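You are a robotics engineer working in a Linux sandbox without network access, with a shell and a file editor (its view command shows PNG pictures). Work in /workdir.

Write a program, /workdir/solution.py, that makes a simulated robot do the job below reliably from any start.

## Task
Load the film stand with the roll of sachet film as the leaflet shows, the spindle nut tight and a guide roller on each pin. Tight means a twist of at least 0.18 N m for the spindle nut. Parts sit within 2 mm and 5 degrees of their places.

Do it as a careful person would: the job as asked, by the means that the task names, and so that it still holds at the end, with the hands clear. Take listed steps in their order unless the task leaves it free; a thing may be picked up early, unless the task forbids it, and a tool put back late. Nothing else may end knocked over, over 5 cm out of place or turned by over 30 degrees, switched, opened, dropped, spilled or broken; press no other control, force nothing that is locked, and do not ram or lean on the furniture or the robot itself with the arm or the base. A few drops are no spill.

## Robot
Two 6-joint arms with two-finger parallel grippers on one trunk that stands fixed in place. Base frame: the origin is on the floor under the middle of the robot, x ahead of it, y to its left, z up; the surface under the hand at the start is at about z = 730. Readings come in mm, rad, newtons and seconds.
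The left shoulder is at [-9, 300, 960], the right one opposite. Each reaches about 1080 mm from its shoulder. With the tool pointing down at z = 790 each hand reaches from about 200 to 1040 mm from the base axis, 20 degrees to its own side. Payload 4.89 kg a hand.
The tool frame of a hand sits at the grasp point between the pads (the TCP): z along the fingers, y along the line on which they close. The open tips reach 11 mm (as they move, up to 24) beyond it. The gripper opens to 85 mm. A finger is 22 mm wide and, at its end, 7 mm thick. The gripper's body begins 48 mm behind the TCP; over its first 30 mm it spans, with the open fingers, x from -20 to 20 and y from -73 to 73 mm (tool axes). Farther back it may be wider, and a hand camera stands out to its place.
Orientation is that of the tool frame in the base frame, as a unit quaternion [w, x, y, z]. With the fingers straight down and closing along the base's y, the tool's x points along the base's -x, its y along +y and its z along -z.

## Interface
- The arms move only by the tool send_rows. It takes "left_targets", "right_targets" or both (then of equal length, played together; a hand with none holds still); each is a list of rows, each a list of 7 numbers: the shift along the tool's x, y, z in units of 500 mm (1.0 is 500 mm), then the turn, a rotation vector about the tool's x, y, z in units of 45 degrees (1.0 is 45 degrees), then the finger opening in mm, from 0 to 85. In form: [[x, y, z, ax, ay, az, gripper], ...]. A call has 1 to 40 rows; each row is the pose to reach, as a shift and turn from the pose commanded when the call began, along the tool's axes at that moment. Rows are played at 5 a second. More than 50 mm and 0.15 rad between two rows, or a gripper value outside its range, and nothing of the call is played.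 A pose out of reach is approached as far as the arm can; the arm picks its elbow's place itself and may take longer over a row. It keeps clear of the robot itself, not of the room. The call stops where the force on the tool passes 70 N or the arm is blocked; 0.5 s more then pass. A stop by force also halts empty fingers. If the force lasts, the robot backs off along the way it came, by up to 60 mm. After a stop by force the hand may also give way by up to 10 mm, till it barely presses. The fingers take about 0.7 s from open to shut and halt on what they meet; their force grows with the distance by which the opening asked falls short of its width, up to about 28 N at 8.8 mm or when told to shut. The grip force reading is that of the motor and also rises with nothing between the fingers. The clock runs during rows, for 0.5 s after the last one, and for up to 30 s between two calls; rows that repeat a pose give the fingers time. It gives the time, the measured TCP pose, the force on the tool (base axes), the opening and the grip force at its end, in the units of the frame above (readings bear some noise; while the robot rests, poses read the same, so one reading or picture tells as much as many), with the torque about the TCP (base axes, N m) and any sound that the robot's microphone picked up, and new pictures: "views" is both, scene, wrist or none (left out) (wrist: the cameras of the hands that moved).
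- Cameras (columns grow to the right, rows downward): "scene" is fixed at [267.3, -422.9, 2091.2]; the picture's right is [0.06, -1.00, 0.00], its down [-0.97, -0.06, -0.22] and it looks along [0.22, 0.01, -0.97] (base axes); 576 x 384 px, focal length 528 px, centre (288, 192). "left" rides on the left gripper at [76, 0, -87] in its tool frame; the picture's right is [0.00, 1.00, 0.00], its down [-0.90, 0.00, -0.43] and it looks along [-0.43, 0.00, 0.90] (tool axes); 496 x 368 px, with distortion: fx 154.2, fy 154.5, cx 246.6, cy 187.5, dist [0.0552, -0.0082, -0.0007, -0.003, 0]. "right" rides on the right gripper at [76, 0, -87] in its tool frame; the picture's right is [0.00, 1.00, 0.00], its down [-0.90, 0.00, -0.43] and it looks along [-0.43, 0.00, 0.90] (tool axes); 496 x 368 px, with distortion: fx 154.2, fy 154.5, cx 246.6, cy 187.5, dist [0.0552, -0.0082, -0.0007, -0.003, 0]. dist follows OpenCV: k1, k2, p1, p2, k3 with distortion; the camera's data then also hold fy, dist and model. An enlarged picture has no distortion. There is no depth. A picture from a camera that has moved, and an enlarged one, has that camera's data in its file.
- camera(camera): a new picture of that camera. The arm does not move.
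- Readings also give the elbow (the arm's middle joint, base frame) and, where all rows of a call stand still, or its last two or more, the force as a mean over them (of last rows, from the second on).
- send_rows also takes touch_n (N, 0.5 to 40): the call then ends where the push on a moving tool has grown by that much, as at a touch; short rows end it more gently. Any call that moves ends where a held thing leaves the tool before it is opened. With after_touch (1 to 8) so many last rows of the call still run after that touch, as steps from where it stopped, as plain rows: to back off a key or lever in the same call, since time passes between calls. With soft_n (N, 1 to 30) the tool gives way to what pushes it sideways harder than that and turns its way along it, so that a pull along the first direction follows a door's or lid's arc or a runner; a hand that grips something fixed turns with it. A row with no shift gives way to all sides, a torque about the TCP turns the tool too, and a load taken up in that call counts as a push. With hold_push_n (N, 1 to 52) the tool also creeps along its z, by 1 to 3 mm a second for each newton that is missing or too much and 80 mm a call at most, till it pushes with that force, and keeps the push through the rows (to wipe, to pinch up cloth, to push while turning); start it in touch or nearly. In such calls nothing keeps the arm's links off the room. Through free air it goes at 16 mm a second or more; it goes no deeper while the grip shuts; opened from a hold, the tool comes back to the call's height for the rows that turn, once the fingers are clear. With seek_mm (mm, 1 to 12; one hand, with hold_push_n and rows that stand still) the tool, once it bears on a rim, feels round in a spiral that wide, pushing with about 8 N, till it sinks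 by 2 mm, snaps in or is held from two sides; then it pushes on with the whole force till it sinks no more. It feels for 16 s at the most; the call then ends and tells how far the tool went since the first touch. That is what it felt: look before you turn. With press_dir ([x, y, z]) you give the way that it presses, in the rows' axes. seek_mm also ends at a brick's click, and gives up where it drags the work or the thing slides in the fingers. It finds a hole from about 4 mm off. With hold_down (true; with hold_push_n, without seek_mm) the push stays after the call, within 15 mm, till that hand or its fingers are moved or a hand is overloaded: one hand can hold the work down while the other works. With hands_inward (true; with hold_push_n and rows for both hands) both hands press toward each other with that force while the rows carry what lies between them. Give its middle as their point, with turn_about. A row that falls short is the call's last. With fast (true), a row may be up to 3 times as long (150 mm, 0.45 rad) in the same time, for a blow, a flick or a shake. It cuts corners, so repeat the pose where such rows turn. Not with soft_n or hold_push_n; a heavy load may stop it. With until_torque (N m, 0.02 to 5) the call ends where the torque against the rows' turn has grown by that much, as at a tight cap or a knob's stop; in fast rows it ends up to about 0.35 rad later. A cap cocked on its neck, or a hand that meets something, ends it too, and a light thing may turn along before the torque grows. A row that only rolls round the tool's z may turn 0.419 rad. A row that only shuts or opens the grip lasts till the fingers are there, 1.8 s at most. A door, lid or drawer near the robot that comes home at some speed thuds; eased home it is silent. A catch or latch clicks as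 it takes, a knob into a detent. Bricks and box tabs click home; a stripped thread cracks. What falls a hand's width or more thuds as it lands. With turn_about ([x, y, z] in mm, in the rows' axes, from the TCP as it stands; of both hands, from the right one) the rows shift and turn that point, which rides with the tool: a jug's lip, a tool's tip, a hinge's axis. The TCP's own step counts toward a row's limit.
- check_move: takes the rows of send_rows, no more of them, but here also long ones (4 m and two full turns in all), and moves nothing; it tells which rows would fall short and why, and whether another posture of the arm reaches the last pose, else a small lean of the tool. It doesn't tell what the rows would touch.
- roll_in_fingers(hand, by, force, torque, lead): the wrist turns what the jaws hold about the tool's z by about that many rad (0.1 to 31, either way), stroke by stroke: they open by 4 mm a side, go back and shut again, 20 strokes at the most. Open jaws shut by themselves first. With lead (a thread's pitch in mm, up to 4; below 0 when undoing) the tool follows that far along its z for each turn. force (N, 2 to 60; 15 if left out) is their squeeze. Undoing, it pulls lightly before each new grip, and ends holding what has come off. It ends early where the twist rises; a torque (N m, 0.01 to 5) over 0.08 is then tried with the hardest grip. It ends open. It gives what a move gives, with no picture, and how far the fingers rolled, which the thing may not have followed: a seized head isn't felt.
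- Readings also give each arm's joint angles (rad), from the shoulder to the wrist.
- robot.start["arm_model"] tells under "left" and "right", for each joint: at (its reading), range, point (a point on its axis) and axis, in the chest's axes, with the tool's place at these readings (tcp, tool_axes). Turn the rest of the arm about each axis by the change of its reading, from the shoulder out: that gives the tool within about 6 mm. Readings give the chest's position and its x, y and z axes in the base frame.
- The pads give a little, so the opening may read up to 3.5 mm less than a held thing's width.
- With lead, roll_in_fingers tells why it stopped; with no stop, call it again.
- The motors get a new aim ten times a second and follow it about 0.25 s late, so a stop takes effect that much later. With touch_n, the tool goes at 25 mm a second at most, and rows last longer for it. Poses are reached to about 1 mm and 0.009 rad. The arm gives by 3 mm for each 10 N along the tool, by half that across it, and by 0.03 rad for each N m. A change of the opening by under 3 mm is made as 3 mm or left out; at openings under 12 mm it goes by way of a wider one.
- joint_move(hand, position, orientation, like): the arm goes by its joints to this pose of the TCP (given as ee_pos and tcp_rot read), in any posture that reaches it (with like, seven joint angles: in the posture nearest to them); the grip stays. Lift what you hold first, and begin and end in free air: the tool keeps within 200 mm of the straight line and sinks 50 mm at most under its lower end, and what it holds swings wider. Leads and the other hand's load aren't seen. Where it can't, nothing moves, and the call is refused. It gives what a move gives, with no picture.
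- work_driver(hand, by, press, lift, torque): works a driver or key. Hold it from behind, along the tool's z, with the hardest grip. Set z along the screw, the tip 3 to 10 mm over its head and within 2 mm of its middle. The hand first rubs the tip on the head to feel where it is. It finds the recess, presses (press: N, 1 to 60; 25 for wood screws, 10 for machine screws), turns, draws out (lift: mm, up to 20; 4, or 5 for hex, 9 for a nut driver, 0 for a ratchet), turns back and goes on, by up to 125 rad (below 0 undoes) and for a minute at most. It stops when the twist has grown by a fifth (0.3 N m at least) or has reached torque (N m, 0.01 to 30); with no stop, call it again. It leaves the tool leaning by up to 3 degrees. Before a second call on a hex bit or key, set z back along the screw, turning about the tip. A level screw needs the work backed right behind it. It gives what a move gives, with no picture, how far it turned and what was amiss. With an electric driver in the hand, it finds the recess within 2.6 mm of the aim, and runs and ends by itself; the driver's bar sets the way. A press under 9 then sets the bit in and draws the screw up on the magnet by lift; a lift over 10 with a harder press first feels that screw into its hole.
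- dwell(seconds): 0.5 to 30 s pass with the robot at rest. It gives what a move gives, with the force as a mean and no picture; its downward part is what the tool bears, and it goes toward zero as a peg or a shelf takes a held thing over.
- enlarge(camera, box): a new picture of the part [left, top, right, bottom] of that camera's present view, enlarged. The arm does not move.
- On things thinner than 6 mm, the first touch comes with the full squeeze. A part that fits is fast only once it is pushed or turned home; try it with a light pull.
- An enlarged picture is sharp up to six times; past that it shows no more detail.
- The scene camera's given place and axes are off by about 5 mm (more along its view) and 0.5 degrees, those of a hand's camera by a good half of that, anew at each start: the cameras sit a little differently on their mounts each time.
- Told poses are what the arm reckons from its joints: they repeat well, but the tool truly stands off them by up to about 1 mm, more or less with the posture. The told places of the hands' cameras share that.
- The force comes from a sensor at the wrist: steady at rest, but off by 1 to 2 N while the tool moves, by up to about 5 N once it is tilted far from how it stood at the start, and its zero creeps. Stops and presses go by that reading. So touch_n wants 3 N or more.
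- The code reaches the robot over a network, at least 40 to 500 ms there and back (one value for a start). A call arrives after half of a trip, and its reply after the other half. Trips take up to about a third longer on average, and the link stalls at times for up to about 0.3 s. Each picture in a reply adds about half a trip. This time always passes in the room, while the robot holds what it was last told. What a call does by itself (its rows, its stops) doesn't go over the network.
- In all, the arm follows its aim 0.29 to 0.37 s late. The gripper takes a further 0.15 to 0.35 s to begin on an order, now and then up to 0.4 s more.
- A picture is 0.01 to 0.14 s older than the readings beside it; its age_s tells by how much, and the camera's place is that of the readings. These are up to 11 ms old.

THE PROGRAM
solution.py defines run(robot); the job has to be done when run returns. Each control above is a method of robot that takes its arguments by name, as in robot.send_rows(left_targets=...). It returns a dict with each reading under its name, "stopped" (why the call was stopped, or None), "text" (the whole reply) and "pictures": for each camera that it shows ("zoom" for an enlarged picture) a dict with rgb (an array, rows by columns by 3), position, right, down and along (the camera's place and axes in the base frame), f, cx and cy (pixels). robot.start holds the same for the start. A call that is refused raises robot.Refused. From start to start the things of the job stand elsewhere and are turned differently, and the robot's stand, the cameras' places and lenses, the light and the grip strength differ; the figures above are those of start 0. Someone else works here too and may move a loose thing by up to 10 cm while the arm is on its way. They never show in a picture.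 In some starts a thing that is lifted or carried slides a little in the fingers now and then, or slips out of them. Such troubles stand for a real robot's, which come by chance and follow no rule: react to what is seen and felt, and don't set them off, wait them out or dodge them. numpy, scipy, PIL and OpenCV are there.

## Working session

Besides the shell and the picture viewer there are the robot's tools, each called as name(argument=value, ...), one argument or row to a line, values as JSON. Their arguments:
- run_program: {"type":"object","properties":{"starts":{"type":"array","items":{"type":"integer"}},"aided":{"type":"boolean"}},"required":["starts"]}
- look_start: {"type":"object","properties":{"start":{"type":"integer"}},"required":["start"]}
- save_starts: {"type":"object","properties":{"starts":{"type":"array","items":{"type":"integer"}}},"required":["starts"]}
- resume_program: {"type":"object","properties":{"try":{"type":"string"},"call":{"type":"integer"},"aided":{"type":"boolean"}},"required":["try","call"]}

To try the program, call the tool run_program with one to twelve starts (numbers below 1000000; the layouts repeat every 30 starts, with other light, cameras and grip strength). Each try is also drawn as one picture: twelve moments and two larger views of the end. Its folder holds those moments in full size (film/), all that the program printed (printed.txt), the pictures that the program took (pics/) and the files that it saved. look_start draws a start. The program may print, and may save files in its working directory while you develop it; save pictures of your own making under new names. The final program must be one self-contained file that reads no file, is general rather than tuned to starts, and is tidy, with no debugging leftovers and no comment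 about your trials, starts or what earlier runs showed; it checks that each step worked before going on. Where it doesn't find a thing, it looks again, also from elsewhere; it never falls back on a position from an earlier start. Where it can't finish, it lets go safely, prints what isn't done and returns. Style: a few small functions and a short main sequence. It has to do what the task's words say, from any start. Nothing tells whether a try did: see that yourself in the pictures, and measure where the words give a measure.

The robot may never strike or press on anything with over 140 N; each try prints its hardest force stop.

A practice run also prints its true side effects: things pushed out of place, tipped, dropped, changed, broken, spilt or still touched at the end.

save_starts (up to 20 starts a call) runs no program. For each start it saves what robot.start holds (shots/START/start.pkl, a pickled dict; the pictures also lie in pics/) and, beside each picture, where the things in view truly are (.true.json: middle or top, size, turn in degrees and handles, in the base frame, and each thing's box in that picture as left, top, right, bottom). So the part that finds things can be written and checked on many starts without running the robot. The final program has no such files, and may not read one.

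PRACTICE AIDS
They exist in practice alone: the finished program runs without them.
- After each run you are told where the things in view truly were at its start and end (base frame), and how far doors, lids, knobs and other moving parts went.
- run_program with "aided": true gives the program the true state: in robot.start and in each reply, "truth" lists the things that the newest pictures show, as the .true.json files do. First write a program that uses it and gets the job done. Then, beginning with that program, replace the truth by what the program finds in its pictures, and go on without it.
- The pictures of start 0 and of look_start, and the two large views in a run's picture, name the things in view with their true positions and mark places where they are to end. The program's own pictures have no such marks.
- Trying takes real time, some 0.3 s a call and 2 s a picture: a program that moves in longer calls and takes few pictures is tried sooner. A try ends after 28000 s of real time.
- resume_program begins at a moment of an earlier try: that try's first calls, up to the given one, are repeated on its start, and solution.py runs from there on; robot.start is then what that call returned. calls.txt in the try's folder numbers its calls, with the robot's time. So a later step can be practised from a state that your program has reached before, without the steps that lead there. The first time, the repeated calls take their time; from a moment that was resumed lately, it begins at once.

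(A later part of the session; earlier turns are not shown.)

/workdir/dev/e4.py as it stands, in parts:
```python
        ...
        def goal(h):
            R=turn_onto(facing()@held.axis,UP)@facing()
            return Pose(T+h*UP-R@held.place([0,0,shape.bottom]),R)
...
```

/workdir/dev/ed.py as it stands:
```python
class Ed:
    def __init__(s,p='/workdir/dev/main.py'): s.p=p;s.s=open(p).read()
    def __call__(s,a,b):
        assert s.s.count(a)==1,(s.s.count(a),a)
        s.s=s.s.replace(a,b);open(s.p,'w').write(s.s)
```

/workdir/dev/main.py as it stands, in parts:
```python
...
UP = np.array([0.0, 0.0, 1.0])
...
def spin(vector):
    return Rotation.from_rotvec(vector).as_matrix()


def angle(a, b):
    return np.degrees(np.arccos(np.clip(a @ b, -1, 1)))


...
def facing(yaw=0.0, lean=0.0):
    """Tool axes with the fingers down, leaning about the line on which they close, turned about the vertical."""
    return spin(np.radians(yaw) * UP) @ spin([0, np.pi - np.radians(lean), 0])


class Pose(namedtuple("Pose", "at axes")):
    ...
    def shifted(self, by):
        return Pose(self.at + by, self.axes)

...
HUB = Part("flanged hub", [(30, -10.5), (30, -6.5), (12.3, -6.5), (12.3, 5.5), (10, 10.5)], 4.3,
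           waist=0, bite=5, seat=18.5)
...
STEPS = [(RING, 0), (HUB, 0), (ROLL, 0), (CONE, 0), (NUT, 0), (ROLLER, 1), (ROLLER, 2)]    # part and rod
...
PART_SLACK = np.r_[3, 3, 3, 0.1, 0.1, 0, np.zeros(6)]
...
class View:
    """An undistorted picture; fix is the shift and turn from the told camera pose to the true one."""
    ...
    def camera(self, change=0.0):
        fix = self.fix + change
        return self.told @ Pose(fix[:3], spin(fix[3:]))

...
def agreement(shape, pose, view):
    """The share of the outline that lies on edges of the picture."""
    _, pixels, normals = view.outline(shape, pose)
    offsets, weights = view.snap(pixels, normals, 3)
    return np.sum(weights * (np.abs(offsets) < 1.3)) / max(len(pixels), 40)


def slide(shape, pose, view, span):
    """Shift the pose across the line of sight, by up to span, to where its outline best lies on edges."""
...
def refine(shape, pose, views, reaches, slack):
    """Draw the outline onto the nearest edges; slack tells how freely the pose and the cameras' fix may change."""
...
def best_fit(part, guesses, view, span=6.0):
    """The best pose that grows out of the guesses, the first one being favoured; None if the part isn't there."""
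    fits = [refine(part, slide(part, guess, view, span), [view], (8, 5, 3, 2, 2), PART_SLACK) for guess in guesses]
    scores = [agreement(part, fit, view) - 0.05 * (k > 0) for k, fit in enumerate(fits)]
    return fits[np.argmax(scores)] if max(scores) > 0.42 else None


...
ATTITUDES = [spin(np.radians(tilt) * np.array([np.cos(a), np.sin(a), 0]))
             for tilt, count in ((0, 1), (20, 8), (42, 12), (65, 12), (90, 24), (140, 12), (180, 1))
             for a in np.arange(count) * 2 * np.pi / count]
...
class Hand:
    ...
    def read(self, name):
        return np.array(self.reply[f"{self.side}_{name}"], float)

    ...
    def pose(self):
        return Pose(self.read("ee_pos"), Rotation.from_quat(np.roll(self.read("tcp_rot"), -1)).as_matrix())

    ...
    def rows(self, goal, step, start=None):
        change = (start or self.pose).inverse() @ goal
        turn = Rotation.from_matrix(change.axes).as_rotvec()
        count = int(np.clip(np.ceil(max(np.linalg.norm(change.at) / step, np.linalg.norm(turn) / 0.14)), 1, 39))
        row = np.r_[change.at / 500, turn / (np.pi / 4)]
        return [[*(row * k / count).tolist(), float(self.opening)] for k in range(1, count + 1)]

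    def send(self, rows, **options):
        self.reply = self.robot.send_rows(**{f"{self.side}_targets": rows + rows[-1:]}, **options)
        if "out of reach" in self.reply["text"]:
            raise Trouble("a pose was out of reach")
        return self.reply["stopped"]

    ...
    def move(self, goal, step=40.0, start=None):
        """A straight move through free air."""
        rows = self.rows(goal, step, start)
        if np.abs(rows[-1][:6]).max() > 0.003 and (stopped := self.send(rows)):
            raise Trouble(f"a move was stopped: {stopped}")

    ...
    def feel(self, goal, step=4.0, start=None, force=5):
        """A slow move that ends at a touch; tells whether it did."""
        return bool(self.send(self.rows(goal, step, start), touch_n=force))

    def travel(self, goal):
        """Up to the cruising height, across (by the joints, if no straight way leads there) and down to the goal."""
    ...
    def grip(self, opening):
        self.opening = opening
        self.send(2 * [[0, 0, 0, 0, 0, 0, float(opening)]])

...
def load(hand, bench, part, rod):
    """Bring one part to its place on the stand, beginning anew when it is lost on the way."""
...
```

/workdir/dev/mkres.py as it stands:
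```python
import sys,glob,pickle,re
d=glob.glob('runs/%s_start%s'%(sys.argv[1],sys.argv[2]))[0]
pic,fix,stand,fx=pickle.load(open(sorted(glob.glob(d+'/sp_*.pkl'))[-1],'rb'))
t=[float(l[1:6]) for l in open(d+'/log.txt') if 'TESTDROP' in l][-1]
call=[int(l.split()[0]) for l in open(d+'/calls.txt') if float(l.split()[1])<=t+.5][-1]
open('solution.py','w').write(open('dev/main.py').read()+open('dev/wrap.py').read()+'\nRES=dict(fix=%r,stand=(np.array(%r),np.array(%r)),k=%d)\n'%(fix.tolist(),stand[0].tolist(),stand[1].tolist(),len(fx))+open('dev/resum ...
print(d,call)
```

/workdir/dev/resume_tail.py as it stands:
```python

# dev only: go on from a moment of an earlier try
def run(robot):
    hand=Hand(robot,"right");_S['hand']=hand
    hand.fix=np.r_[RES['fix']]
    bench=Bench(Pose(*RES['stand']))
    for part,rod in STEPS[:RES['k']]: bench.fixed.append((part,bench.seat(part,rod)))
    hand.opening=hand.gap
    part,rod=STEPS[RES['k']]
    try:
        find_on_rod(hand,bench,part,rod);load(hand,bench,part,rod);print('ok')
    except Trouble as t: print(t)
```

resume_program(
  try="030_start218",
  call=43,
)

```text
start 218: the program ran to its end; ended at 48 s after 0 calls; force stops 0; side effects: none; picture: runs/032_start218/film.png
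truly, at the start (base frame, mm): cork brake ring middle [457.0, -396.0, 741.0], turned -154.0 degrees; flanged hub middle [600.0, -150.0, 750.0], turned 150.0 degrees; film roll middle [535.0, -362.0, 771.0], turned -66.0 degrees; clamping cone middle [583.0, -759.0, 750.0], turned 60.0 degrees; guide roller middle [742.0, -161.0, 771.0], turned 6.0 degrees; guide roller middle [569.0, -17.0, 771.0], turned 41.0 degrees; spindle nut middle [493.0, -606.0, 748.0], turned 41.0 degrees; film stand base middle [635.0, -410.0, 798.0], turned -90.0 degrees; film stand work board middle [625.0, -410.0, 741.0], turned -90.0 degrees
truly, at the end (base frame, mm): cork brake ring middle [457.0, -396.0, 741.0], turned -154.0 degrees; flanged hub middle [600.0, -150.0, 750.0], turned 150.0 degrees; film roll middle [535.0, -362.0, 771.0], turned -66.0 degrees; clamping cone middle [583.0, -759.0, 750.0], turned 60.0 degrees; guide roller middle [742.0, -161.0, 771.0], turned 6.0 degrees; guide roller middle [569.0, -17.0, 771.0], turned 41.0 degrees; spindle nut middle [493.0, -606.0, 748.0], turned 41.0 degrees; film stand work board middle [625.0, -410.0, 741.0], turned -90.0 degrees; film stand base middle [635.0, -410.0, 798.0], turned -90.0 degrees; kitchen scale tare button middle [564.0, 395.0, 779.0], slid to -0.0 (shut 0.0, open 2.0); kitchen scale middle [650.0, 450.0, 769.0], turned -90.0 degrees
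truly, parts that move: kitchen scale tare button slides from 0 (shut) to 2 (open) mm: -0 at the start, -0 to -0 on the way, -0 at the end
 0.0], [0.0, 0.0, 1.0]]
{'stopped': None, 't': 47.5, 'left_ee_pos': [399.3, 349.7, 1099.3], 'left_tcp_rot': [0.0, 0.001, 1.0, 0.0], 'left_wrist_force': [0.2, 0.1, -0.2], 'left_moment': [-0.01, 0.03, -0.01], 'left_finger_gap': 85.2, 'left_grip_force': 0.1, 'left_joint angles': [-0.194, -0.419, 0.0, 2.007, 1.59, 1.571, -0.194], 'left_elbow': [-108.2, 379.8, 1348.0], 'right_ee_pos': [431.0, -396.0, 803.2], 'right_tcp_rot': [0.198, 0.0, 0.98, -0.002], 'right_wrist_force': [0.1, -1.4, -0.3], 'right_moment': [0.16, -0.06, 0.06], 'right_finger_gap': 52.0, 'right_grip_force': 0.0, 'right_joint angles': [-0.414, 0.201, 0.0, 2.773, 3.346, 1.415, -0.386], 'right_elbow': [140.9, -447.9, 1375.8], 'right hand out of reach, approached as far as the arm can': "row 1 (row 1: the arm would meet the robot's body; short by 12.0 mm and 0.017 rad)", "right joints allow a turn about the tool's z of": [0.0, -2.618], 'chest position': [-0.1, 0.1, 960.0], 'chest axes': [[1.0, 0.0, 0.0], [0.0, 1.0, 0.0], [0.0, 0.0, 1.0]], 'arm_model': {'left': {'at': [0.51138, 0.41766, 0.0, 1.43763, 1.85616, 1.5708, 0.51051], 'range': [[-2.96706, 2.96706], [-1.65806, 1.95477], [0.0, 0.0], [0.03491, 2.86234], [-1.15192, 4.76475], [-2.96706, 2.96706], [-3.05433, 3.05433]], 'point': [[60.0, 420.0, 0.0], [-7.5, 299.7, 0.0], [-7.5, 299.7, 0.0], [206.9, 329.5, 388.5], [535.0, 145.4, 278.5], [472.8, 34.6, 278.5], [560.1, -14.4, 178.5]], 'axis': [[0.0, 0.0, -1.0], [0.4894, 0.872, 0.0], [0.0, 0.0, 0.0], [0.4894, 0.872, 0.0], [-0.4894, -0.872, 0.0], [0.872, -0.4894, 0.0009], [-0.0007, 0.0004, 1.0]], 'slides': [False, False, False, False, False, False, False], 'tcp': [560.2, -14.4, 36.5],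 'tool_axes': [[-1.0, 0.0008, -0.0007], [0.0008, 1.0, -0.0004], [0.0007, -0.0004, -1.0]]}, 'right': {'at': [-0.6428, -0.18832, 0.0, 1.88408, 1.69716, 1.5701, -0.64211], 'range': [[-2.96706, 2.96706], [-1.65806, 1.95477], [0.0, 0.0], [0.03491, 2.86234], [-1.15192, 4.76475], [-2.96706, 2.96706], [-3.05433, 3.05433]], 'point': [[60.0, -420.0, 0.0], [142.7, -309.6, 0.0], [142.7, -309.6, 0.0], [0.5, -366.7, 417.5], [311.8, -599.9, 368.6], [388.0, -498.2, 368.6], [468.2, -558.2, 268.8]], 'axis': [[0.0, 0.0, 1.0], [0.5995, 0.8004, 0.0], [0.0, 0.0, 0.0], [0.5995, 0.8004, 0.0], [-0.5995, -0.8004, 0.0], [-0.8004, 0.5995, -0.0014], [0.0016, -0.0002, -1.0]], 'slides': [False, False, False, False, False, False, False], 'tcp': [468.4, -558.2, 126.7], 'tool_axes': [[-1.0, 0.0008, -0.0016], [0.0008, 1.0, -0.0002], [0.0016, -0.0002, -1.0]]}}}
```

```bash
cd /workdir && python3 - <<'EOF'
import sys;sys.path.insert(0,'dev')
from ed import Ed
rep=Ed()
rep('''        """Whether the arm can come down from the cruising height and pass through the goals."""
''','''        """Whether the arm can come down from the cruising height and pass the goals, well clear of its own body."""
''')
rep('''            rows += [self.rows(Pose(at, goal.axes), np.inf)[-1] for at in np.linspace(start.at, goal.at, 6)[1:]]
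''','''            nearer = np.linspace(start.at, goal.at, 6) - [20, 0, 0]
            rows += [self.rows(Pose(at, goal.axes), np.inf)[-1] for at in (*nearer, goal.at)]
''')
EOF
python3 dev/mkres.py 020 144
```

```text
runs/020_start144 112
```

resume_program(
  try="020_start144",
  call=112,
)

```text
start 144: the program ran to its end; ended at 263 s after 138 calls; force stops 0; side effects: none; picture: runs/033_start144/film.png
truly, at the start (base frame, mm): cork brake ring middle [617.0, -120.0, 744.0], turned 97.0 degrees; flanged hub middle [702.0, -29.0, 750.0], turned -20.0 degrees; film roll middle [733.0, -719.0, 771.0], turned -114.0 degrees; clamping cone middle [671.0, -553.0, 750.0], turned -59.0 degrees; guide roller middle [771.0, -379.0, 771.0], turned 179.0 degrees; guide roller middle [624.0, -4.0, 771.0], turned 93.0 degrees; spindle nut middle [554.0, -274.0, 748.0], turned -34.0 degrees
truly, at the end (base frame, mm): cork brake ring middle [685.0, -375.0, 758.0], turned 92.0 degrees; flanged hub middle [644.0, -497.0, 767.0], turned -17.0 degrees; film roll middle [733.0, -719.0, 771.0], turned -114.0 degrees; clamping cone middle [671.0, -553.0, 750.0], turned -59.0 degrees; guide roller middle [771.0, -379.0, 771.0], turned 179.0 degrees; guide roller middle [624.0, -4.0, 771.0], turned 93.0 degrees; spindle nut middle [554.0, -274.0, 748.0], turned -34.0 degrees; kitchen scale tare button middle [614.0, 395.0, 779.0], slid to -0.0 (shut 0.0, open 2.0); kitchen scale middle [700.0, 450.0, 769.0], turned -90.0 degrees; jar lid middle [940.0, 380.0, 869.0], turned -90.0 degrees; bean jar middle [940.0, 380.0, 816.0], turned -90.0 degrees
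truly, parts that move: kitchen scale tare button slides from 0 (shut) to 2 (open) mm: -0 at the start, -0 to -0 on the way, -0 at the end
the flanged hub was not found
```

```bash
cd /workdir && cut -c1-220 runs/033_start144/log.txt | head -40; ls runs/033_start144 | grep ov_ | head -30
```

```text
[  136]    fit#1 flanged hub None 
[  136]    fit#2 flanged hub None 
[  136]    fit#3 flanged hub None 
[  136]    fit#4 flanged hub None 
[  136]    fit#5 flanged hub None 
[  136] on rod flanged hub None
[  141]    survey#6 cone 1.04 [ 672 -553  750] t0; roller 0.97 [ 773 -378  771] t0; hub 0.53 [ 643 -498  784] t90
[  145]    survey#7 cone 1.05 [ 672 -553  750] t0; roll 0.98 [ 736 -721  771] t0; nut 0.95 [ 555 -275  748] t0; roller 0.81 [ 769 -379  771] t0
[  145]    fit#8 flanged hub None 
[  149]    survey#9 nut 1.02 [ 555 -274  748] t0; roller 0.98 [625  -3 771] t0; roller 0.92 [ 784 -397  750] t90
[  156]    survey#10 cone 1.03 [ 672 -552  750] t0; roll 0.92 [ 738 -717  771] t0; hub 0.86 [ 650 -494  764] t0
[  161]    survey#11 
[  165]    survey#12 nut 0.98 [ 555 -273  748] t0; hub 0.63 [ 631 -493  785] t65; cone 0.59 [ 664 -540  762] t90
[  168]    survey#13 roller 0.96 [625  -3 771] t0; nut 0.96 [ 555 -273  748] t0
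[  173]    survey#14 nut 0.87 [624  -5 754] t90
[  177]    survey#15 roller 1.01 [ 772 -380  771] t0
[  181]    survey#16 cone 1.03 [ 672 -553  750] t0; roller 1.01 [ 772 -377  771] t0; roll 1.01 [ 733 -720  771] t0; hub 0.77 [ 649 -499  786] t65
[  186]    survey#17 roll 0.89 [ 733 -711  777] t20
[  190]    survey#18 
[  198]    survey#19 roller 1.00 [626  -4 771] t0
[  204]    survey#20 cone 1.04 [ 672 -553  750] t0; roll 0.98 [ 736 -721  771] t0; roller 0.97 [ 772 -378  771] t0; nut 0.94 [ 555 -276  748] t0
[  204]    fit#21 flanged hub None 
[  208]    survey#22 cone 1.04 [ 672 -553  750] t0; nut 1.01 [ 554 -273  748] t0; roller 0.99 [ 773 -379  771] t0; hub 0.75 [ 647 -498  768] t140
[  213]    survey#23 roller 0.99 [625  -3 771] t0
[  220]    survey#24 cone 1.04 [ 672 -552  750] t0; roll 1.00 [ 735 -719  771] t0; roller 1.00 [ 772 -377  771] t0; hub 0.88 [ 645 -509  768] t140
[  224]    survey#25 cone 1.02 [ 672 -552  750] t0
[  228]    survey#26 nut 0.99 [ 555 -273  748] t0; nut 0.60 [622  -9 754] t90; nut 0.52 [527 -78 754] t65
[  233]    survey#27 roller 0.99 [626  -3 771] t0; nut 0.98 [ 555 -273  748] t0
[  238]    survey#28 
[  242]    survey#29 roller 1.02 [ 772 -380  771] t0
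[  246]    survey#30 cone 1.03 [ 672 -553  750] t0; roller 0.98 [ 772 -378  771] t0; roll 0.57 [ 734 -706  771] t0
[  250]    survey#31 roll 0.97 [ 733 -716  771] t0; cone 0.67 [ 677 -568  760] t65
[  254]    survey#32 cone 1.02 [ 672 -551  750] t0; roll 0.58 [ 732 -716  771] t0
[  263]    survey#33 roller 1.00 [625  -4 771] t0
[  263] TROUBLE in find_part : the flanged hub was not found
[  263] TROUBLE in load : the flanged hub was not found
ov_001_hub_none.jpg
ov_002_hub_none.jpg
ov_003_hub_none.jpg
ov_004_hub_none.jpg
ov_005_hub_none.jpg
ov_006_survey.jpg
ov_007_survey.jpg
ov_008_hub_none.jpg
ov_009_survey.jpg
ov_010_survey.jpg
ov_011_survey.jpg
ov_012_survey.jpg
ov_013_survey.jpg
ov_014_survey.jpg
ov_015_survey.jpg
ov_016_survey.jpg
ov_017_survey.jpg
ov_018_survey.jpg
ov_019_survey.jpg
ov_020_survey.jpg
ov_021_hub_none.jpg
ov_022_survey.jpg
ov_023_survey.jpg
ov_024_survey.jpg
ov_025_survey.jpg
ov_026_survey.jpg
ov_027_survey.jpg
ov_028_survey.jpg
ov_029_survey.jpg
ov_030_survey.jpg
```

```bash
cd /workdir && python3 - <<'EOF'
import cv2,numpy as np
ims=[cv2.resize(cv2.imread('runs/033_start144/'+n),(620,460)) for n in ('ov_007_survey.jpg','ov_008_hub_none.jpg','ov_021_hub_none.jpg','ov_024_survey.jpg')]
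cv2.imwrite('dev/m.png',np.vstack([np.hstack(ims[:2]),np.hstack(ims[2:])]))
EOF
```

```text
(no output)
```

View /workdir/dev/m.png

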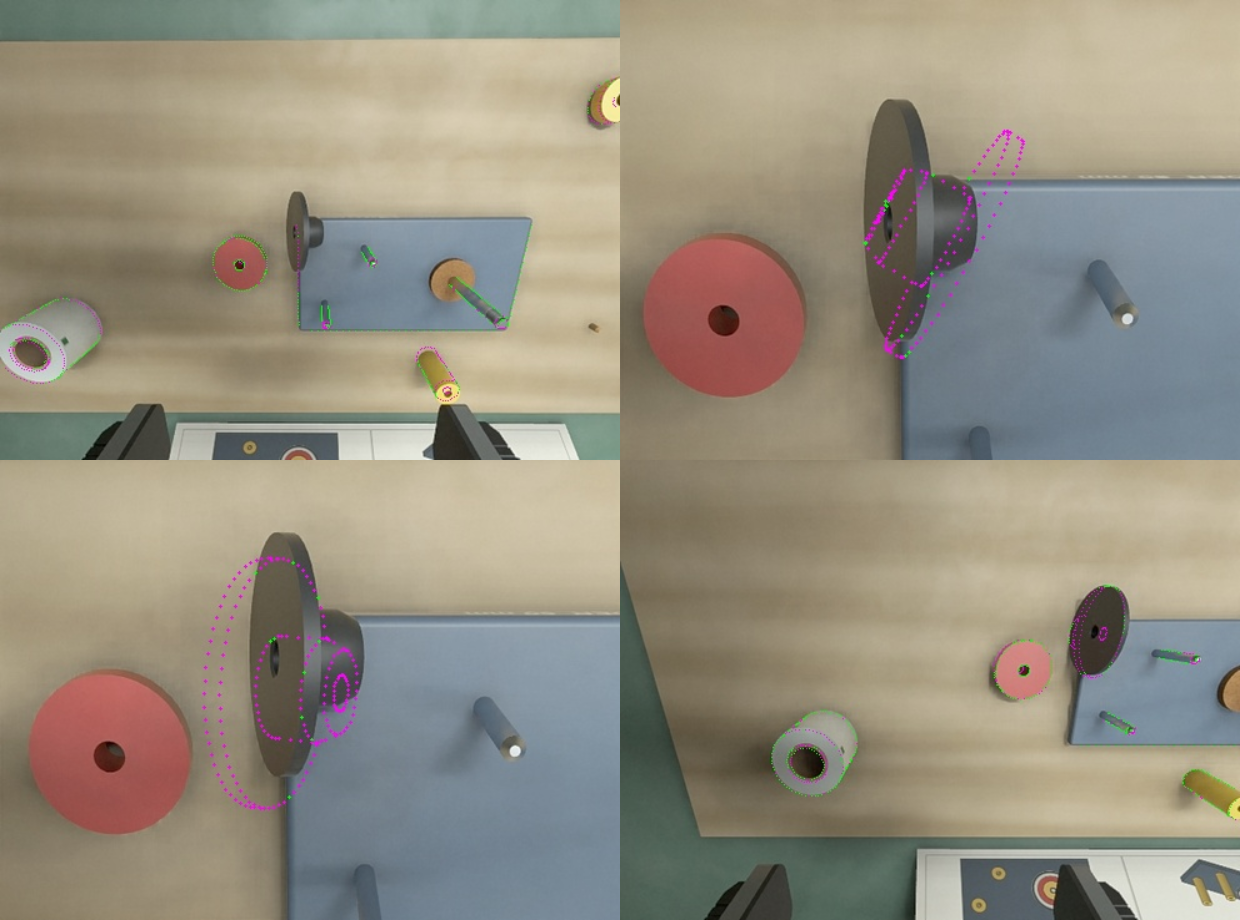

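```bash
cd /workdir && cat > dev/tblind.py <<'EOF'
import sys,glob,pickle,time,numpy as np,re
sys.path.insert(0,'dev')
from main import *
from multiprocessing import Pool
P={p.name:p for p,_ in STEPS}
def f(fn):
    name,guesses,pic,fix,span=pickle.load(open(fn,'rb'));part=P[name];v=View(pic,fix)
    t=time.process_time()
    g=[Pose(guesses[0][0],a) for a in ATTITUDES if not(part.reversible and a[2,2]<-.1)]
    r=best_fit(part,g,v,16.)
    return fn,name,None if r is None else (r.at.round(),round(angle(r.axis,UP)),round(agreement(part,r,v),2),round(np.linalg.norm(r.at-guesses[0][0]))),round(time.process_time()-t,1)
fs=[]
for d in sorted(glob.glob('runs/0[1-3]*')):
    try: L=open(d+'/log.txt').read().split('\n')
    except: continue
    for a,b in zip(L,L[1:]):
        m=re.search(r'fit#(\d+) .* None',b)
        if m and 'survey' in a: fs.append(d+'/bf_%03d.pkl'%int(m.group(1)))
print(len(fs))
if __name__=='__main__':
    with Pool(2) as pool:
        for r in pool.imap(f,fs[-60:]): print(r,flush=True)
EOF
timeout 570 python3 dev/tblind.py
```

```text
4
('runs/030_start200/bf_013.pkl', 'brake ring', (array([626.,  42., 749.]), 88, np.float32(0.61), 21), 1.9)
('runs/030_start219/bf_064.pkl', 'spindle nut', None, 2.5)
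('runs/033_start144/bf_008.pkl', 'flanged hub', None, 2.9)
('runs/033_start144/bf_021.pkl', 'flanged hub', None, 3.0)
```

```bash
cd /workdir && python3 - <<'EOF'
import sys,pickle,numpy as np
sys.path.insert(0,'dev')
from main import *
np.set_printoptions(precision=2,suppress=True)
for n in (8,21):
    name,guesses,pic,fix,span=pickle.load(open('runs/033_start144/bf_%03d.pkl'%n,'rb'));v=View(pic,fix)
    print([ (g[0].round().tolist(),g[1][:,2].round(1).tolist()) for g in guesses])
    for tilt in (90,100,110,120):
      for z in (767,784):
        g=Pose(np.array([644,-497,z*1.]),spin([-np.radians(tilt),0,0]))
        r=refine(HUB,slide(HUB,g,v,6),[v],(8,5,3,2,2),PART_SLACK)
        print(n,tilt,z,r.at,angle(r.axis,UP).round(),agreement(HUB,r,v))
EOF
```

```text
[([643.0, -498.0, 784.0], [-0.5, -0.9, 0.0]), ([644.0, -499.0, 784.0], [-0.3, -1.0, 0.0]), ([643.0, -496.0, 784.0], [-0.7, -0.7, 0.0]), ([645.0, -488.0, 784.0], [0.0, 1.0, 0.0]), ([647.0, -497.0, 786.0], [0.5, -0.8, 0.4]), ([647.0, -493.0, 784.0], [0.9, 0.5, 0.0]), ([642.0, -496.0, 784.0], [-0.9, -0.5, 0.0]), ([646.0, -489.0, 784.0], [0.3, 1.0, 0.0])]
8 90 767 [ 645.6  -500.82  770.9 ] 92.0 0.2361669
8 90 784 [ 648.56 -501.26  783.95] 92.0 0.24445198
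8 100 767 [ 644.63 -496.54  766.47] 105.0 0.7738042
8 100 784 [ 642.86 -497.15  783.28] 101.0 0.20027326
8 110 767 [ 644.62 -496.55  766.56] 105.0 0.7944751
8 110 784 [ 641.31 -494.12  786.76] 108.0 0.3460858
8 120 767 [ 644.93 -496.88  763.83] 113.0 0.34830236
8 120 784 [ 643.28 -494.3   778.34] 119.0 0.15584132
[([649.0, -499.0, 786.0], [0.0, 0.9, 0.4])]
21 90 767 [ 645.39 -500.56  771.38] 90.0 0.23550618
21 90 784 [ 650.43 -500.58  785.22] 90.0 0.19596414
21 100 767 [ 644.5  -496.47  766.57] 105.0 0.7792774
21 100 784 [ 643.19 -497.51  781.65] 101.0 0.2581165
21 110 767 [ 644.49 -496.46  766.65] 105.0 0.7996592
21 110 784 [ 641.47 -494.22  787.39] 108.0 0.36045346
21 120 767 [ 644.72 -496.7   765.57] 113.0 0.3581405
21 120 784 [ 644.03 -497.49  773.14] 115.0 0.24795018
```

```bash
cd /workdir && cat dev/main.py dev/wrap.py > solution.py && df -h /workdir | tail -1
```

```text
/dev/vda        252G  5.1G   77G   7% /
```

run_program(
  starts=[248,251,254,258,260,262,265,266,267,270,271,272],
)

```text
start 248: the program ran to its end; ended at 557 s after 359 calls; force stops 0; side effects: none; picture: runs/034_start248/film.png
truly, at the start (base frame, mm): cork brake ring middle [457.0, -396.0, 741.0], turned -154.0 degrees; flanged hub middle [600.0, -150.0, 750.0], turned 150.0 degrees; film roll middle [535.0, -362.0, 771.0], turned -66.0 degrees; clamping cone middle [583.0, -759.0, 750.0], turned 60.0 degrees; guide roller middle [742.0, -161.0, 771.0], turned 6.0 degrees; guide roller middle [569.0, -17.0, 771.0], turned 41.0 degrees; spindle nut middle [493.0, -606.0, 748.0], turned 41.0 degrees; film stand base middle [635.0, -410.0, 798.0], turned -90.0 degrees; film stand work board middle [625.0, -410.0, 741.0], turned -90.0 degrees
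truly, at the end (base frame, mm): cork brake ring middle [635.0, -375.0, 758.0], turned -153.0 degrees; flanged hub middle [635.0, -375.0, 772.0], turned 146.0 degrees; film roll middle [636.0, -375.0, 797.0], turned -62.0 degrees; clamping cone middle [635.0, -375.0, 827.0], turned 60.0 degrees; guide roller middle [657.0, -482.0, 785.0], turned 7.0 degrees; guide roller middle [609.0, -450.0, 785.0], turned 71.0 degrees; spindle nut middle [635.0, -375.0, 846.0], turned 23.0 degrees; film stand base middle [635.0, -410.0, 798.0], turned -90.0 degrees; film stand work board middle [625.0, -410.0, 741.0], turned -90.0 degrees; kitchen scale tare button middle [564.0, 395.0, 779.0], slid to -0.0 (shut 0.0, open 2.0); kitchen scale middle [650.0, 450.0, 769.0], turned -90.0 degrees
truly, parts that move: kitchen scale tare button slides from 0 (shut) to 2 (open) mm: -0 at the start, -0 to -0 on the way, -0 at the end
The film stand is loaded.

start 251: the program ran to its end; ended at 622 s after 321 calls; force stops 0; side effects: none; picture: runs/034_start251/film.png
truly, at the start (base frame, mm): cork brake ring middle [790.0, -189.0, 744.0], turned 1.0 degrees; flanged hub middle [919.0, -182.0, 750.0], turned 91.0 degrees; film roll middle [733.0, -398.0, 771.0], turned 64.0 degrees; clamping cone middle [934.0, -740.0, 750.0], turned 33.0 degrees; guide roller middle [873.0, -83.0, 771.0], turned 101.0 degrees; guide roller middle [808.0, -246.0, 771.0], turned 126.0 degrees; spindle nut middle [764.0, -470.0, 748.0], turned 42.0 degrees
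truly, at the end (base frame, mm): cork brake ring middle [885.0, -425.0, 758.0], turned 37.0 degrees; flanged hub middle [885.0, -425.0, 772.0], turned 90.0 degrees; film roll middle [886.0, -424.0, 797.0], turned 64.0 degrees; clamping cone middle [885.0, -425.0, 827.0], turned 32.0 degrees; guide roller middle [859.0, -500.0, 785.0], turned 131.0 degrees; guide roller middle [907.0, -532.0, 785.0], turned 126.0 degrees; spindle nut middle [885.0, -425.0, 846.0], turned 22.0 degrees; film stand base middle [885.0, -460.0, 798.0], turned -90.0 degrees; film stand work board middle [875.0, -460.0, 741.0], turned -90.0 degrees
truly, parts that move: kitchen scale tare button slides from 0 (shut) to 2 (open) mm: -0 at the start, -0 to -0 on the way, -0 at the end
The film stand is loaded.

start 254: the program ran to its end; ended at 718 s after 412 calls; force stops 0; side effects: none; picture: runs/034_start254/film.png
truly, at the start (base frame, mm): cork brake ring middle [583.0, -70.0, 744.0], turned 5.0 degrees; flanged hub middle [632.0, 15.0, 750.0], turned -101.0 degrees; film roll middle [590.0, -668.0, 771.0], turned 1.0 degrees; clamping cone middle [452.0, -327.0, 740.0], turned 127.0 degrees; guide roller middle [746.0, -236.0, 771.0], turned -118.0 degrees; guide roller middle [471.0, -43.0, 771.0], turned -17.0 degrees; spindle nut middle [710.0, -539.0, 748.0], turned -104.0 degrees; film stand base middle [635.0, -360.0, 798.0], turned -90.0 degrees; film stand work board middle [625.0, -360.0, 741.0], turned -90.0 degrees; film stand leaflet middle [904.0, -452.0, 863.0], turned -90.0 degrees
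truly, at the end (base frame, mm): cork brake ring middle [635.0, -325.0, 758.0], turned 33.0 degrees; flanged hub middle [635.0, -325.0, 772.0], turned -102.0 degrees; film roll middle [636.0, -324.0, 797.0], turned 1.0 degrees; clamping cone middle [635.0, -325.0, 827.0], turned 126.0 degrees; guide roller middle [657.0, -432.0, 785.0], turned -120.0 degrees; guide roller middle [609.0, -400.0, 785.0], turned 13.0 degrees; spindle nut middle [635.0, -325.0, 846.0], turned -124.0 degrees; film stand base middle [635.0, -360.0, 798.0], turned -90.0 degrees; film stand work board middle [625.0, -360.0, 741.0], turned -90.0 degrees; kitchen scale middle [650.0, 500.0, 769.0], turned -90.0 degrees
The film stand is loaded.

start 258: the program ran to its end; ended at 604 s after 326 calls; force stops 0; side effects: none; picture: runs/034_start258/film.png
truly, at the start (base frame, mm): cork brake ring middle [460.0, -460.0, 742.0], turned 75.0 degrees; flanged hub middle [722.0, -112.0, 750.0], turned 162.0 degrees; film roll middle [544.0, -735.0, 771.0], turned 33.0 degrees; clamping cone middle [543.0, -390.0, 750.0], turned -72.0 degrees; guide roller middle [761.0, -181.0, 771.0], turned 14.0 degrees; guide roller middle [490.0, -7.0, 771.0], turned 144.0 degrees; spindle nut middle [599.0, -550.0, 748.0], turned -50.0 degrees; film stand base middle [635.0, -410.0, 798.0], turned -90.0 degrees; film stand work board middle [625.0, -410.0, 741.0], turned -90.0 degrees
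truly, at the end (base frame, mm): cork brake ring middle [635.0, -375.0, 758.0], turned 80.0 degrees; flanged hub middle [635.0, -375.0, 772.0], turned 165.0 degrees; film roll middle [635.0, -375.0, 797.0], turned 33.0 degrees; clamping cone middle [635.0, -375.0, 827.0], turned -75.0 degrees; guide roller middle [609.0, -450.0, 785.0], turned 37.0 degrees; guide roller middle [656.0, -482.0, 785.0], turned 147.0 degrees; spindle nut middle [635.0, -375.0, 846.0], turned -67.0 degrees; film stand base middle [635.0, -410.0, 798.0], turned -90.0 degrees; film stand work board middle [625.0, -410.0, 741.0], turned -90.0 degrees; kitchen scale tare button middle [564.0, 395.0, 779.0], slid to -0.0 (shut 0.0, open 2.0); kitchen scale middle [650.0, 450.0, 769.0], turned -90.0 degrees
truly, parts that move: kitchen scale tare button slides from 0 (shut) to 2 (open) mm: -0 at the start, -0 to -0 on the way, -0 at the end
The film stand is loaded.

start 260: the program ran to its end; ended at 595 s after 313 calls; force stops 0; side effects: none; picture: runs/034_start260/film.png
truly, at the start (base frame, mm): cork brake ring middle [615.0, 26.0, 744.0], turned -178.0 degrees; flanged hub middle [622.0, -208.0, 750.0], turned -151.0 degrees; film roll middle [508.0, -464.0, 771.0], turned 99.0 degrees; clamping cone middle [661.0, -687.0, 750.0], turned 104.0 degrees; guide roller middle [746.0, -368.0, 771.0], turned 100.0 degrees; guide roller middle [543.0, -92.0, 771.0], turned -109.0 degrees; spindle nut middle [723.0, -509.0, 748.0], turned -80.0 degrees
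truly, at the end (base frame, mm): cork brake ring middle [635.0, -375.0, 758.0], turned -176.0 degrees; flanged hub middle [635.0, -375.0, 772.0], turned -148.0 degrees; film roll middle [635.0, -375.0, 797.0], turned 100.0 degrees; clamping cone middle [635.0, -375.0, 827.0], turned 103.0 degrees; guide roller middle [657.0, -482.0, 785.0], turned 100.0 degrees; guide roller middle [609.0, -450.0, 785.0], turned -81.0 degrees; spindle nut middle [635.0, -375.0, 846.0], turned -96.0 degrees; film stand base middle [635.0, -410.0, 798.0], turned -90.0 degrees; film stand work board middle [625.0, -410.0, 741.0], turned -90.0 degrees; kitchen scale tare button middle [564.0, 395.0, 779.0], slid to -0.0 (shut 0.0, open 2.0); kitchen scale middle [650.0, 450.0, 769.0], turned -90.0 degrees
truly, parts that move: kitchen scale tare button slides from 0 (shut) to 2 (open) mm: -0 at the start, -0 to -0 on the way, -0 at the end
The film stand is loaded.

start 262: the program ran to its end; ended at 556 s after 326 calls; force stops 0; side effects: none; picture: runs/034_start262/film.png
truly, at the start (base frame, mm): cork brake ring middle [553.0, -413.0, 744.0], turned 2.0 degrees; flanged hub middle [745.0, -253.0, 750.0], turned 122.0 degrees; film roll middle [537.0, -591.0, 771.0], turned -168.0 degrees; clamping cone middle [752.0, -555.0, 750.0], turned 16.0 degrees; guide roller middle [693.0, -16.0, 771.0], turned -21.0 degrees; guide roller middle [557.0, -223.0, 771.0], turned -83.0 degrees; spindle nut middle [456.0, -464.0, 742.0], turned -65.0 degrees; film stand base middle [635.0, -360.0, 798.0], turned -90.0 degrees; film stand work board middle [625.0, -360.0, 741.0], turned -90.0 degrees
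truly, at the end (base frame, mm): cork brake ring middle [635.0, -325.0, 758.0], turned 3.0 degrees; flanged hub middle [635.0, -325.0, 772.0], turned 124.0 degrees; film roll middle [636.0, -325.0, 797.0], turned -168.0 degrees; clamping cone middle [635.0, -325.0, 827.0], turned 15.0 degrees; guide roller middle [609.0, -400.0, 785.0], turned 9.0 degrees; guide roller middle [657.0, -432.0, 785.0], turned -83.0 degrees; spindle nut middle [635.0, -325.0, 846.0], turned -75.0 degrees; film stand base middle [635.0, -360.0, 798.0], turned -90.0 degrees; film stand work board middle [625.0, -360.0, 741.0], turned -90.0 degrees; kitchen scale tare button middle [564.0, 445.0, 779.0], slid to -0.0 (shut 0.0, open 2.0); kitchen scale middle [650.0, 500.0, 769.0], turned -90.0 degrees
truly, parts that move: kitchen scale tare button slides from 0 (shut) to 2 (open) mm: -0 at the start, -0 to -0 on the way, -0 at the end
The film stand is loaded.

start 265: the program ran to its end; ended at 565 s after 304 calls; force stops 0; side effects: none; picture: runs/034_start265/film.png
truly, at the start (base frame, mm): cork brake ring middle [594.0, -670.0, 744.0], turned 99.0 degrees; flanged hub middle [783.0, -350.0, 750.0], turned -163.0 degrees; film roll middle [500.0, -653.0, 768.0], turned -167.0 degrees; clamping cone middle [653.0, -850.0, 750.0], turned -55.0 degrees; guide roller middle [766.0, -214.0, 771.0], turned 23.0 degrees; guide roller middle [607.0, -213.0, 771.0], turned -172.0 degrees; spindle nut middle [811.0, -608.0, 748.0], turned 81.0 degrees; film stand base middle [685.0, -510.0, 798.0], turned -90.0 degrees; film stand work board middle [675.0, -510.0, 741.0], turned -90.0 degrees; kitchen scale tare button middle [614.0, 295.0, 779.0], slid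 to -0.0 (shut 0.0, open 2.0)
truly, at the end (base frame, mm): flanged hub middle [685.0, -475.0, 772.0], turned -169.0 degrees; film roll middle [685.0, -475.0, 797.0], turned -168.0 degrees; clamping cone middle [685.0, -475.0, 827.0], turned -55.0 degrees; guide roller middle [659.0, -550.0, 785.0], turned 53.0 degrees; guide roller middle [707.0, -582.0, 785.0], turned -172.0 degrees; spindle nut middle [685.0, -475.0, 846.0], turned 67.0 degrees; film stand base middle [685.0, -510.0, 798.0], turned -90.0 degrees; film stand work board middle [675.0, -510.0, 741.0], turned -90.0 degrees; kitchen scale tare button middle [614.0, 295.0, 779.0], slid to -0.0 (shut 0.0, open 2.0); kitchen scale middle [700.0, 350.0, 769.0], turned -90.0 degrees
truly, parts that move: kitchen scale tare button slides from 0 (shut) to 2 (open) mm: -0 at the start, -0 to -0 on the way, -0 at the end
The film stand is loaded.

start 266: the program ran to its end; ended at 531 s after 315 calls; force stops 0; side effects: none; picture: runs/034_start266/film.png
truly, at the start (base frame, mm): cork brake ring middle [556.0, -137.0, 744.0], turned 54.0 degrees; flanged hub middle [735.0, -126.0, 750.0], turned -132.0 degrees; film roll middle [786.0, -527.0, 771.0], turned 152.0 degrees; clamping cone middle [544.0, -620.0, 750.0], turned -81.0 degrees; guide roller middle [823.0, -432.0, 771.0], turned 106.0 degrees; guide roller middle [633.0, -236.0, 771.0], turned 60.0 degrees; spindle nut middle [563.0, -501.0, 748.0], turned -2.0 degrees; film stand base middle [685.0, -410.0, 798.0], turned -90.0 degrees; film stand work board middle [675.0, -410.0, 741.0], turned -90.0 degrees
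truly, at the end (base frame, mm): cork brake ring middle [685.0, -375.0, 758.0], turned 57.0 degrees; flanged hub middle [685.0, -375.0, 772.0], turned -131.0 degrees; film roll middle [686.0, -375.0, 797.0], turned 152.0 degrees; clamping cone middle [686.0, -375.0, 827.0], turned -81.0 degrees; guide roller middle [707.0, -482.0, 785.0], turned 106.0 degrees; guide roller middle [659.0, -450.0, 785.0], turned 90.0 degrees; spindle nut middle [685.0, -375.0, 846.0], turned -18.0 degrees; film stand base middle [685.0, -410.0, 798.0], turned -90.0 degrees; film stand work board middle [675.0, -410.0, 741.0], turned -90.0 degrees; kitchen scale tare button middle [614.0, 395.0, 779.0], slid to -0.0 (shut 0.0, open 2.0)
truly, parts that move: kitchen scale tare button slides from 0 (shut) to 2 (open) mm: -0 at the start, -0 to -0 on the way, -0 at the end
The film stand is loaded.

start 267: the program ran to its end; ended at 568 s after 316 calls; force stops 0; side effects: none; picture: runs/034_start267/film.png
truly, at the start (base frame, mm): cork brake ring middle [488.0, -362.0, 744.0], turned -75.0 degrees; flanged hub middle [668.0, -148.0, 750.0], turned -171.0 degrees; film roll middle [561.0, -663.0, 771.0], turned -165.0 degrees; clamping cone middle [484.0, -540.0, 750.0], turned 164.0 degrees; guide roller middle [625.0, -258.0, 771.0], turned -23.0 degrees; guide roller middle [604.0, -48.0, 771.0], turned 101.0 degrees; spindle nut middle [664.0, -735.0, 748.0], turned -180.0 degrees; film stand base middle [635.0, -460.0, 798.0], turned -90.0 degrees; film stand work board middle [625.0, -460.0, 741.0], turned -90.0 degrees
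truly, at the end (base frame, mm): cork brake ring middle [635.0, -425.0, 758.0], turned -80.0 degrees; flanged hub middle [635.0, -425.0, 772.0], turned -169.0 degrees; film roll middle [636.0, -425.0, 797.0], turned -165.0 degrees; clamping cone middle [635.0, -425.0, 827.0], turned 165.0 degrees; guide roller middle [657.0, -532.0, 785.0], turned -23.0 degrees; guide roller middle [609.0, -500.0, 785.0], turned 131.0 degrees; spindle nut middle [635.0, -425.0, 846.0], turned 167.0 degrees; film stand base middle [635.0, -460.0, 798.0], turned -90.0 degrees; film stand work board middle [625.0, -460.0, 741.0], turned -90.0 degrees; kitchen scale tare button middle [564.0, 345.0, 779.0], slid to -0.0 (shut 0.0, open 2.0); kitchen scale middle [650.0, 400.0, 769.0], turned -90.0 degrees
truly, parts that move: kitchen scale tare button slides from 0 (shut) to 2 (open) mm: -0 at the start, -0 to -0 on the way, -0 at the end
The film stand is loaded.

start 270: the program ran to its end; ended at 599 s after 337 calls; force stops 0; side effects: none; picture: runs/034_start270/film.png
truly, at the start (base frame, mm): cork brake ring middle [495.0, -167.0, 744.0], turned 96.0 degrees; flanged hub middle [688.0, -134.0, 750.0], turned -106.0 degrees; film roll middle [566.0, -657.0, 771.0], turned 176.0 degrees; clamping cone middle [662.0, -699.0, 750.0], turned 70.0 degrees; guide roller middle [743.0, -278.0, 771.0], turned 5.0 degrees; guide roller middle [558.0, -225.0, 771.0], turned -74.0 degrees; spindle nut middle [732.0, -504.0, 748.0], turned -53.0 degrees; film stand base middle [635.0, -410.0, 798.0], turned -90.0 degrees; film stand work board middle [625.0, -410.0, 741.0], turned -90.0 degrees
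truly, at the end (base frame, mm): cork brake ring middle [635.0, -375.0, 758.0], turned 99.0 degrees; flanged hub middle [635.0, -375.0, 772.0], turned -101.0 degrees; film roll middle [635.0, -375.0, 797.0], turned 176.0 degrees; clamping cone middle [635.0, -375.0, 827.0], turned 76.0 degrees; guide roller middle [657.0, -482.0, 785.0], turned 8.0 degrees; guide roller middle [609.0, -450.0, 785.0], turned -44.0 degrees; spindle nut middle [635.0, -375.0, 846.0], turned -67.0 degrees; film stand base middle [635.0, -410.0, 798.0], turned -90.0 degrees; film stand work board middle [625.0, -410.0, 741.0], turned -90.0 degrees; kitchen scale tare button middle [564.0, 395.0, 779.0], slid to -0.0 (shut 0.0, open 2.0); kitchen scale middle [650.0, 450.0, 769.0], turned -90.0 degrees
truly, parts that move: kitchen scale tare button slides from 0 (shut) to 2 (open) mm: -0 at the start, -0 to -0 on the way, -0 at the end
The film stand is loaded.

start 271: the program ran to its end; ended at 629 s after 364 calls; force stops 0; side effects: none; picture: runs/034_start271/film.png
truly, at the start (base frame, mm): cork brake ring middle [523.0, -33.0, 744.0], turned 45.0 degrees; flanged hub middle [697.0, -61.0, 750.0], turned 45.0 degrees; film roll middle [790.0, -477.0, 771.0], turned -155.0 degrees; clamping cone middle [538.0, -415.0, 750.0], turned -24.0 degrees; guide roller middle [809.0, -372.0, 771.0], turned 119.0 degrees; guide roller middle [557.0, -202.0, 771.0], turned -6.0 degrees; spindle nut middle [696.0, -758.0, 748.0], turned -137.0 degrees; film stand base middle [685.0, -410.0, 798.0], turned -90.0 degrees; film stand work board middle [675.0, -410.0, 741.0], turned -90.0 degrees
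truly, at the end (base frame, mm): cork brake ring middle [685.0, -375.0, 758.0], turned 46.0 degrees; flanged hub middle [685.0, -375.0, 772.0], turned 45.0 degrees; film roll middle [685.0, -375.0, 797.0], turned -155.0 degrees; clamping cone middle [685.0, -375.0, 827.0], turned -27.0 degrees; guide roller middle [659.0, -451.0, 785.0], turned 150.0 degrees; guide roller middle [707.0, -482.0, 785.0], turned -6.0 degrees; spindle nut middle [685.0, -375.0, 846.0], turned -154.0 degrees; film stand base middle [685.0, -410.0, 798.0], turned -90.0 degrees; film stand work board middle [675.0, -410.0, 741.0], turned -90.0 degrees; kitchen scale tare button middle [614.0, 395.0, 779.0], slid to -0.0 (shut 0.0, open 2.0)
truly, parts that move: kitchen scale tare button slides from 0 (shut) to 2 (open) mm: -0 at the start, -0 to -0 on the way, -0 at the end
The film stand is loaded.

start 272: the program ran to its end; ended at 659 s after 308 calls; force stops 0; side effects: none; picture: runs/034_start272/film.png
truly, at the start (base frame, mm): cork brake ring middle [536.0, -36.0, 744.0], turned -136.0 degrees; flanged hub middle [660.0, -198.0, 750.0], turned -135.0 degrees; film roll middle [522.0, -438.0, 771.0], turned 14.0 degrees; clamping cone middle [737.0, -511.0, 750.0], turned 169.0 degrees; guide roller middle [639.0, -128.0, 771.0], turned -138.0 degrees; guide roller middle [502.0, -148.0, 771.0], turned -104.0 degrees; spindle nut middle [544.0, -372.0, 748.0], turned -15.0 degrees; film stand base middle [635.0, -460.0, 798.0], turned -90.0 degrees; film stand work board middle [625.0, -460.0, 741.0], turned -90.0 degrees; kitchen scale tare button middle [564.0, 345.0, 779.0], slid to -0.0 (shut 0.0, open 2.0)
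truly, at the end (base frame, mm): cork brake ring middle [635.0, -425.0, 758.0], turned -143.0 degrees; flanged hub middle [635.0, -425.0, 772.0], turned -102.0 degrees; film roll middle [635.0, -425.0, 797.0], turned 55.0 degrees; clamping cone middle [635.0, -425.0, 827.0], turned 169.0 degrees; guide roller middle [657.0, -532.0, 785.0], turned -139.0 degrees; guide roller middle [609.0, -500.0, 785.0], turned -74.0 degrees; spindle nut middle [635.0, -425.0, 846.0], turned -25.0 degrees; film stand base middle [635.0, -460.0, 798.0], turned -90.0 degrees; film stand work board middle [625.0, -460.0, 741.0], turned -90.0 degrees; kitchen scale tare button middle [564.0, 345.0, 779.0], slid to -0.0 (shut 0.0, open 2.0); kitchen scale middle [650.0, 400.0, 769.0], turned -90.0 degrees
truly, parts that move: kitchen scale tare button slides from 0 (shut) to 2 (open) mm: -0 at the start, -0 to -0 on the way, -0 at the end
The film stand is loaded.
```

```bash
cd /workdir && python3 dev/sum.py 034; grep "rolled" runs/034_*/log.txt | grep -v " None " | cut -c1-260
```

```text
248 | ring z0.4, hub z0.1, T(the film roll is no longer where it was seen@129), roll z0.7, cone z0.3, nut z8.6, tight, roller z1.5, roller z1.3, 557s
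251 | ring z0.9, hub z0.8, roll z1.3, cone z0.4, nut z8.9, tight, roller z2.2, roller z2., 622s
254 | T(the fingers did not close on the brake ring as they should@57), thud, T(a move was stopped: stopped in row 10 (right hand): the held@95), ring z0.2, hub z0.4, roll z0.8, cone z0., nut z8.5, tight, roller z1.5, roller slid3 z1.2, 718s
258 | ring z0.4, hub z0.4, roll z0.9, cone z-0.1, nut z8.4, tight, roller z2., roller slid3 z1.5, 604s
260 | ring z0.2, hub z0.6, roll z1., cone z-0.3, nut z8.1, tight, roller z1.8, roller z1.4, 595s
262 | ring z0.4, hub z0.7, roll z1., cone z-0.4, nut z8.6, tight, roller z2.1, roller z1.2, 556s
265 | ring z0.2, hub z0.3, roll z1.1, cone z-0.3, nut z8., tight, roller z2.3, roller z1.5, 564s
266 | ring z0.3, hub z0.3, roll z0.6, cone z0.4, nut z8.4, tight, roller slid2 z1.1, roller z1.3, 531s
267 | ring z0.6, hub z0.4, roll z0.9, cone z0.2, nut z8.3, tight, roller z1., roller z1., 567s
270 | ring z0.1, T(a move was stopped: stopped in row 5 (right hand): the held @114), hub z0.1, roll z0.9, cone z0.1, nut z8., tight, roller z1.3, roller z1.1, 599s
271 | ring z0.3, hub z0.6, roll z0.6, T(the fingers did not close on the clamping cone as they shoul@240), cone z0.1, nut z8.3, tight, roller z0.9, roller z1.1, 629s
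272 | ring z0.7, hub slid3 z0.6, roll z0.8, cone z0.2, nut z8.2, tight, roller z1.5, roller z1.1, 659s
runs/034_start248/log.txt:[  444] rolled 0.663 2 the twist at the wrist rose to the torque asked for [635.2, -374.7, 867.2] []
runs/034_start251/log.txt:[  484] rolled 0.663 2 the twist at the wrist rose to the torque asked for [884.2, -424.6, 867.9] []
runs/034_start254/log.txt:[  520] rolled 6.859 8 the twist at the wrist rose to the torque asked for [635.2, -324.7, 869.2] []
runs/034_start258/log.txt:[  460] rolled 0.681 2 the twist at the wrist rose to the torque asked for [635.2, -374.7, 867.4] []
runs/034_start260/log.txt:[  465] rolled 0.698 2 the twist at the wrist rose to the torque asked for [634.8, -375.4, 867.6] []
runs/034_start262/log.txt:[  429] rolled 2.635 4 the twist at the wrist rose to the torque asked for [635.4, -325.1, 867.7] []
runs/034_start265/log.txt:[  440] rolled 0.314 2 the twist at the wrist rose to the torque asked for [685.0, -474.8, 867.9] []
runs/034_start266/log.txt:[  418] rolled 0.873 2 the twist at the wrist rose to the torque asked for [684.7, -374.9, 867.7] []
runs/034_start267/log.txt:[  424] rolled 3.944 5 the twist at the wrist rose to the torque asked for [635.0, -424.7, 866.7] []
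runs/034_start270/log.txt:[  478] rolled 0.873 2 the twist at the wrist rose to the torque asked for [635.3, -374.1, 867.7] []
runs/034_start271/log.txt:[  508] rolled 0.681 2 the twist at the wrist rose to the torque asked for [684.7, -375.5, 868.4] []
runs/034_start272/log.txt:[  516] rolled 0.471 2 the twist at the wrist rose to the torque asked for [634.4, -424.4, 866.9] []
```

```bash
cd /workdir && tail -3 runs/034_start265/calls.txt; grep -n "roll_in" runs/034_start265/calls.txt; grep "stand" runs/034_start265/log.txt | head -1; ls dev | head -80; cat dev/main.py > solution.py; cat >> solution.py <<'EOF'

def run(robot):
    hand=Hand(robot,"right")
    # leaflet
    goal=Pose(np.array([720,-500,1000.]),facing(180-0,0)@spin([0,0,0]))
    tool=Pose(np.array([685.0,-474.8,867.9]),facing())
    hand.opening=42
    hand.travel(tool.shifted(25*UP));hand.feel(tool)
    hand.grip(0)
    def nut():
        r=robot.camera(camera='right')
        return [ {k:v for k,v in t.items() if k in('turn','turned','middle','turn_deg','yaw_deg')} or t for t in r['truth'] if 'nut' in str(t.get('name'))]
    print(nut(),hand.read('moment'),hand.read('grip_force'))
    for k in range(9):
        hand.send([[0,0,0,0,0,0.004/(np.pi/4),0]]*2)
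        print(k,hand.read('moment')[2],hand.read('joint angles')[6],nut())
    hand.grip(42)
    hand.move(hand.pose.shifted(60*UP))
EOF
```

```text
302 560.8 s check_move
303 563.2 s send_rows
304 564.5 s send_rows
205:205 344.8 s roll_in_fingers
214:214 425.6 s roll_in_fingers
223:223 454.5 s roll_in_fingers
[   34] stand [ 685.5 -474.9  753.8] yaw 0.07 fix [-0.1 -2.5 -3.1]
base.py
cast.py
core.py
dbg.py
det.py
e1.py
e2.py
e3.py
e4.py
e5.py
e6.py
e7.py
e8.py
ed.py
fix_006_start0.npy
fix_006_start2.npy
m.png
m2.png
main.py
main_v1.py
main_v2.py
mc.py
mc2.py
mkres.py
mont.py
ortho.py
ov.py
ov0.png
ov1.png
ov2.png
raw.py
resume_tail.py
showtint.py
sum.py
sv_a.json
sv_b.json
t1.py
t146.py
t2.py
t3.py
t4.py
t5.py
t6.py
t7.py
t8.py
t9.py
tblind.py
tflip.py
thub.py
tplan.py
tstand.py
tsurv.py
vis.py
wrap.py
```

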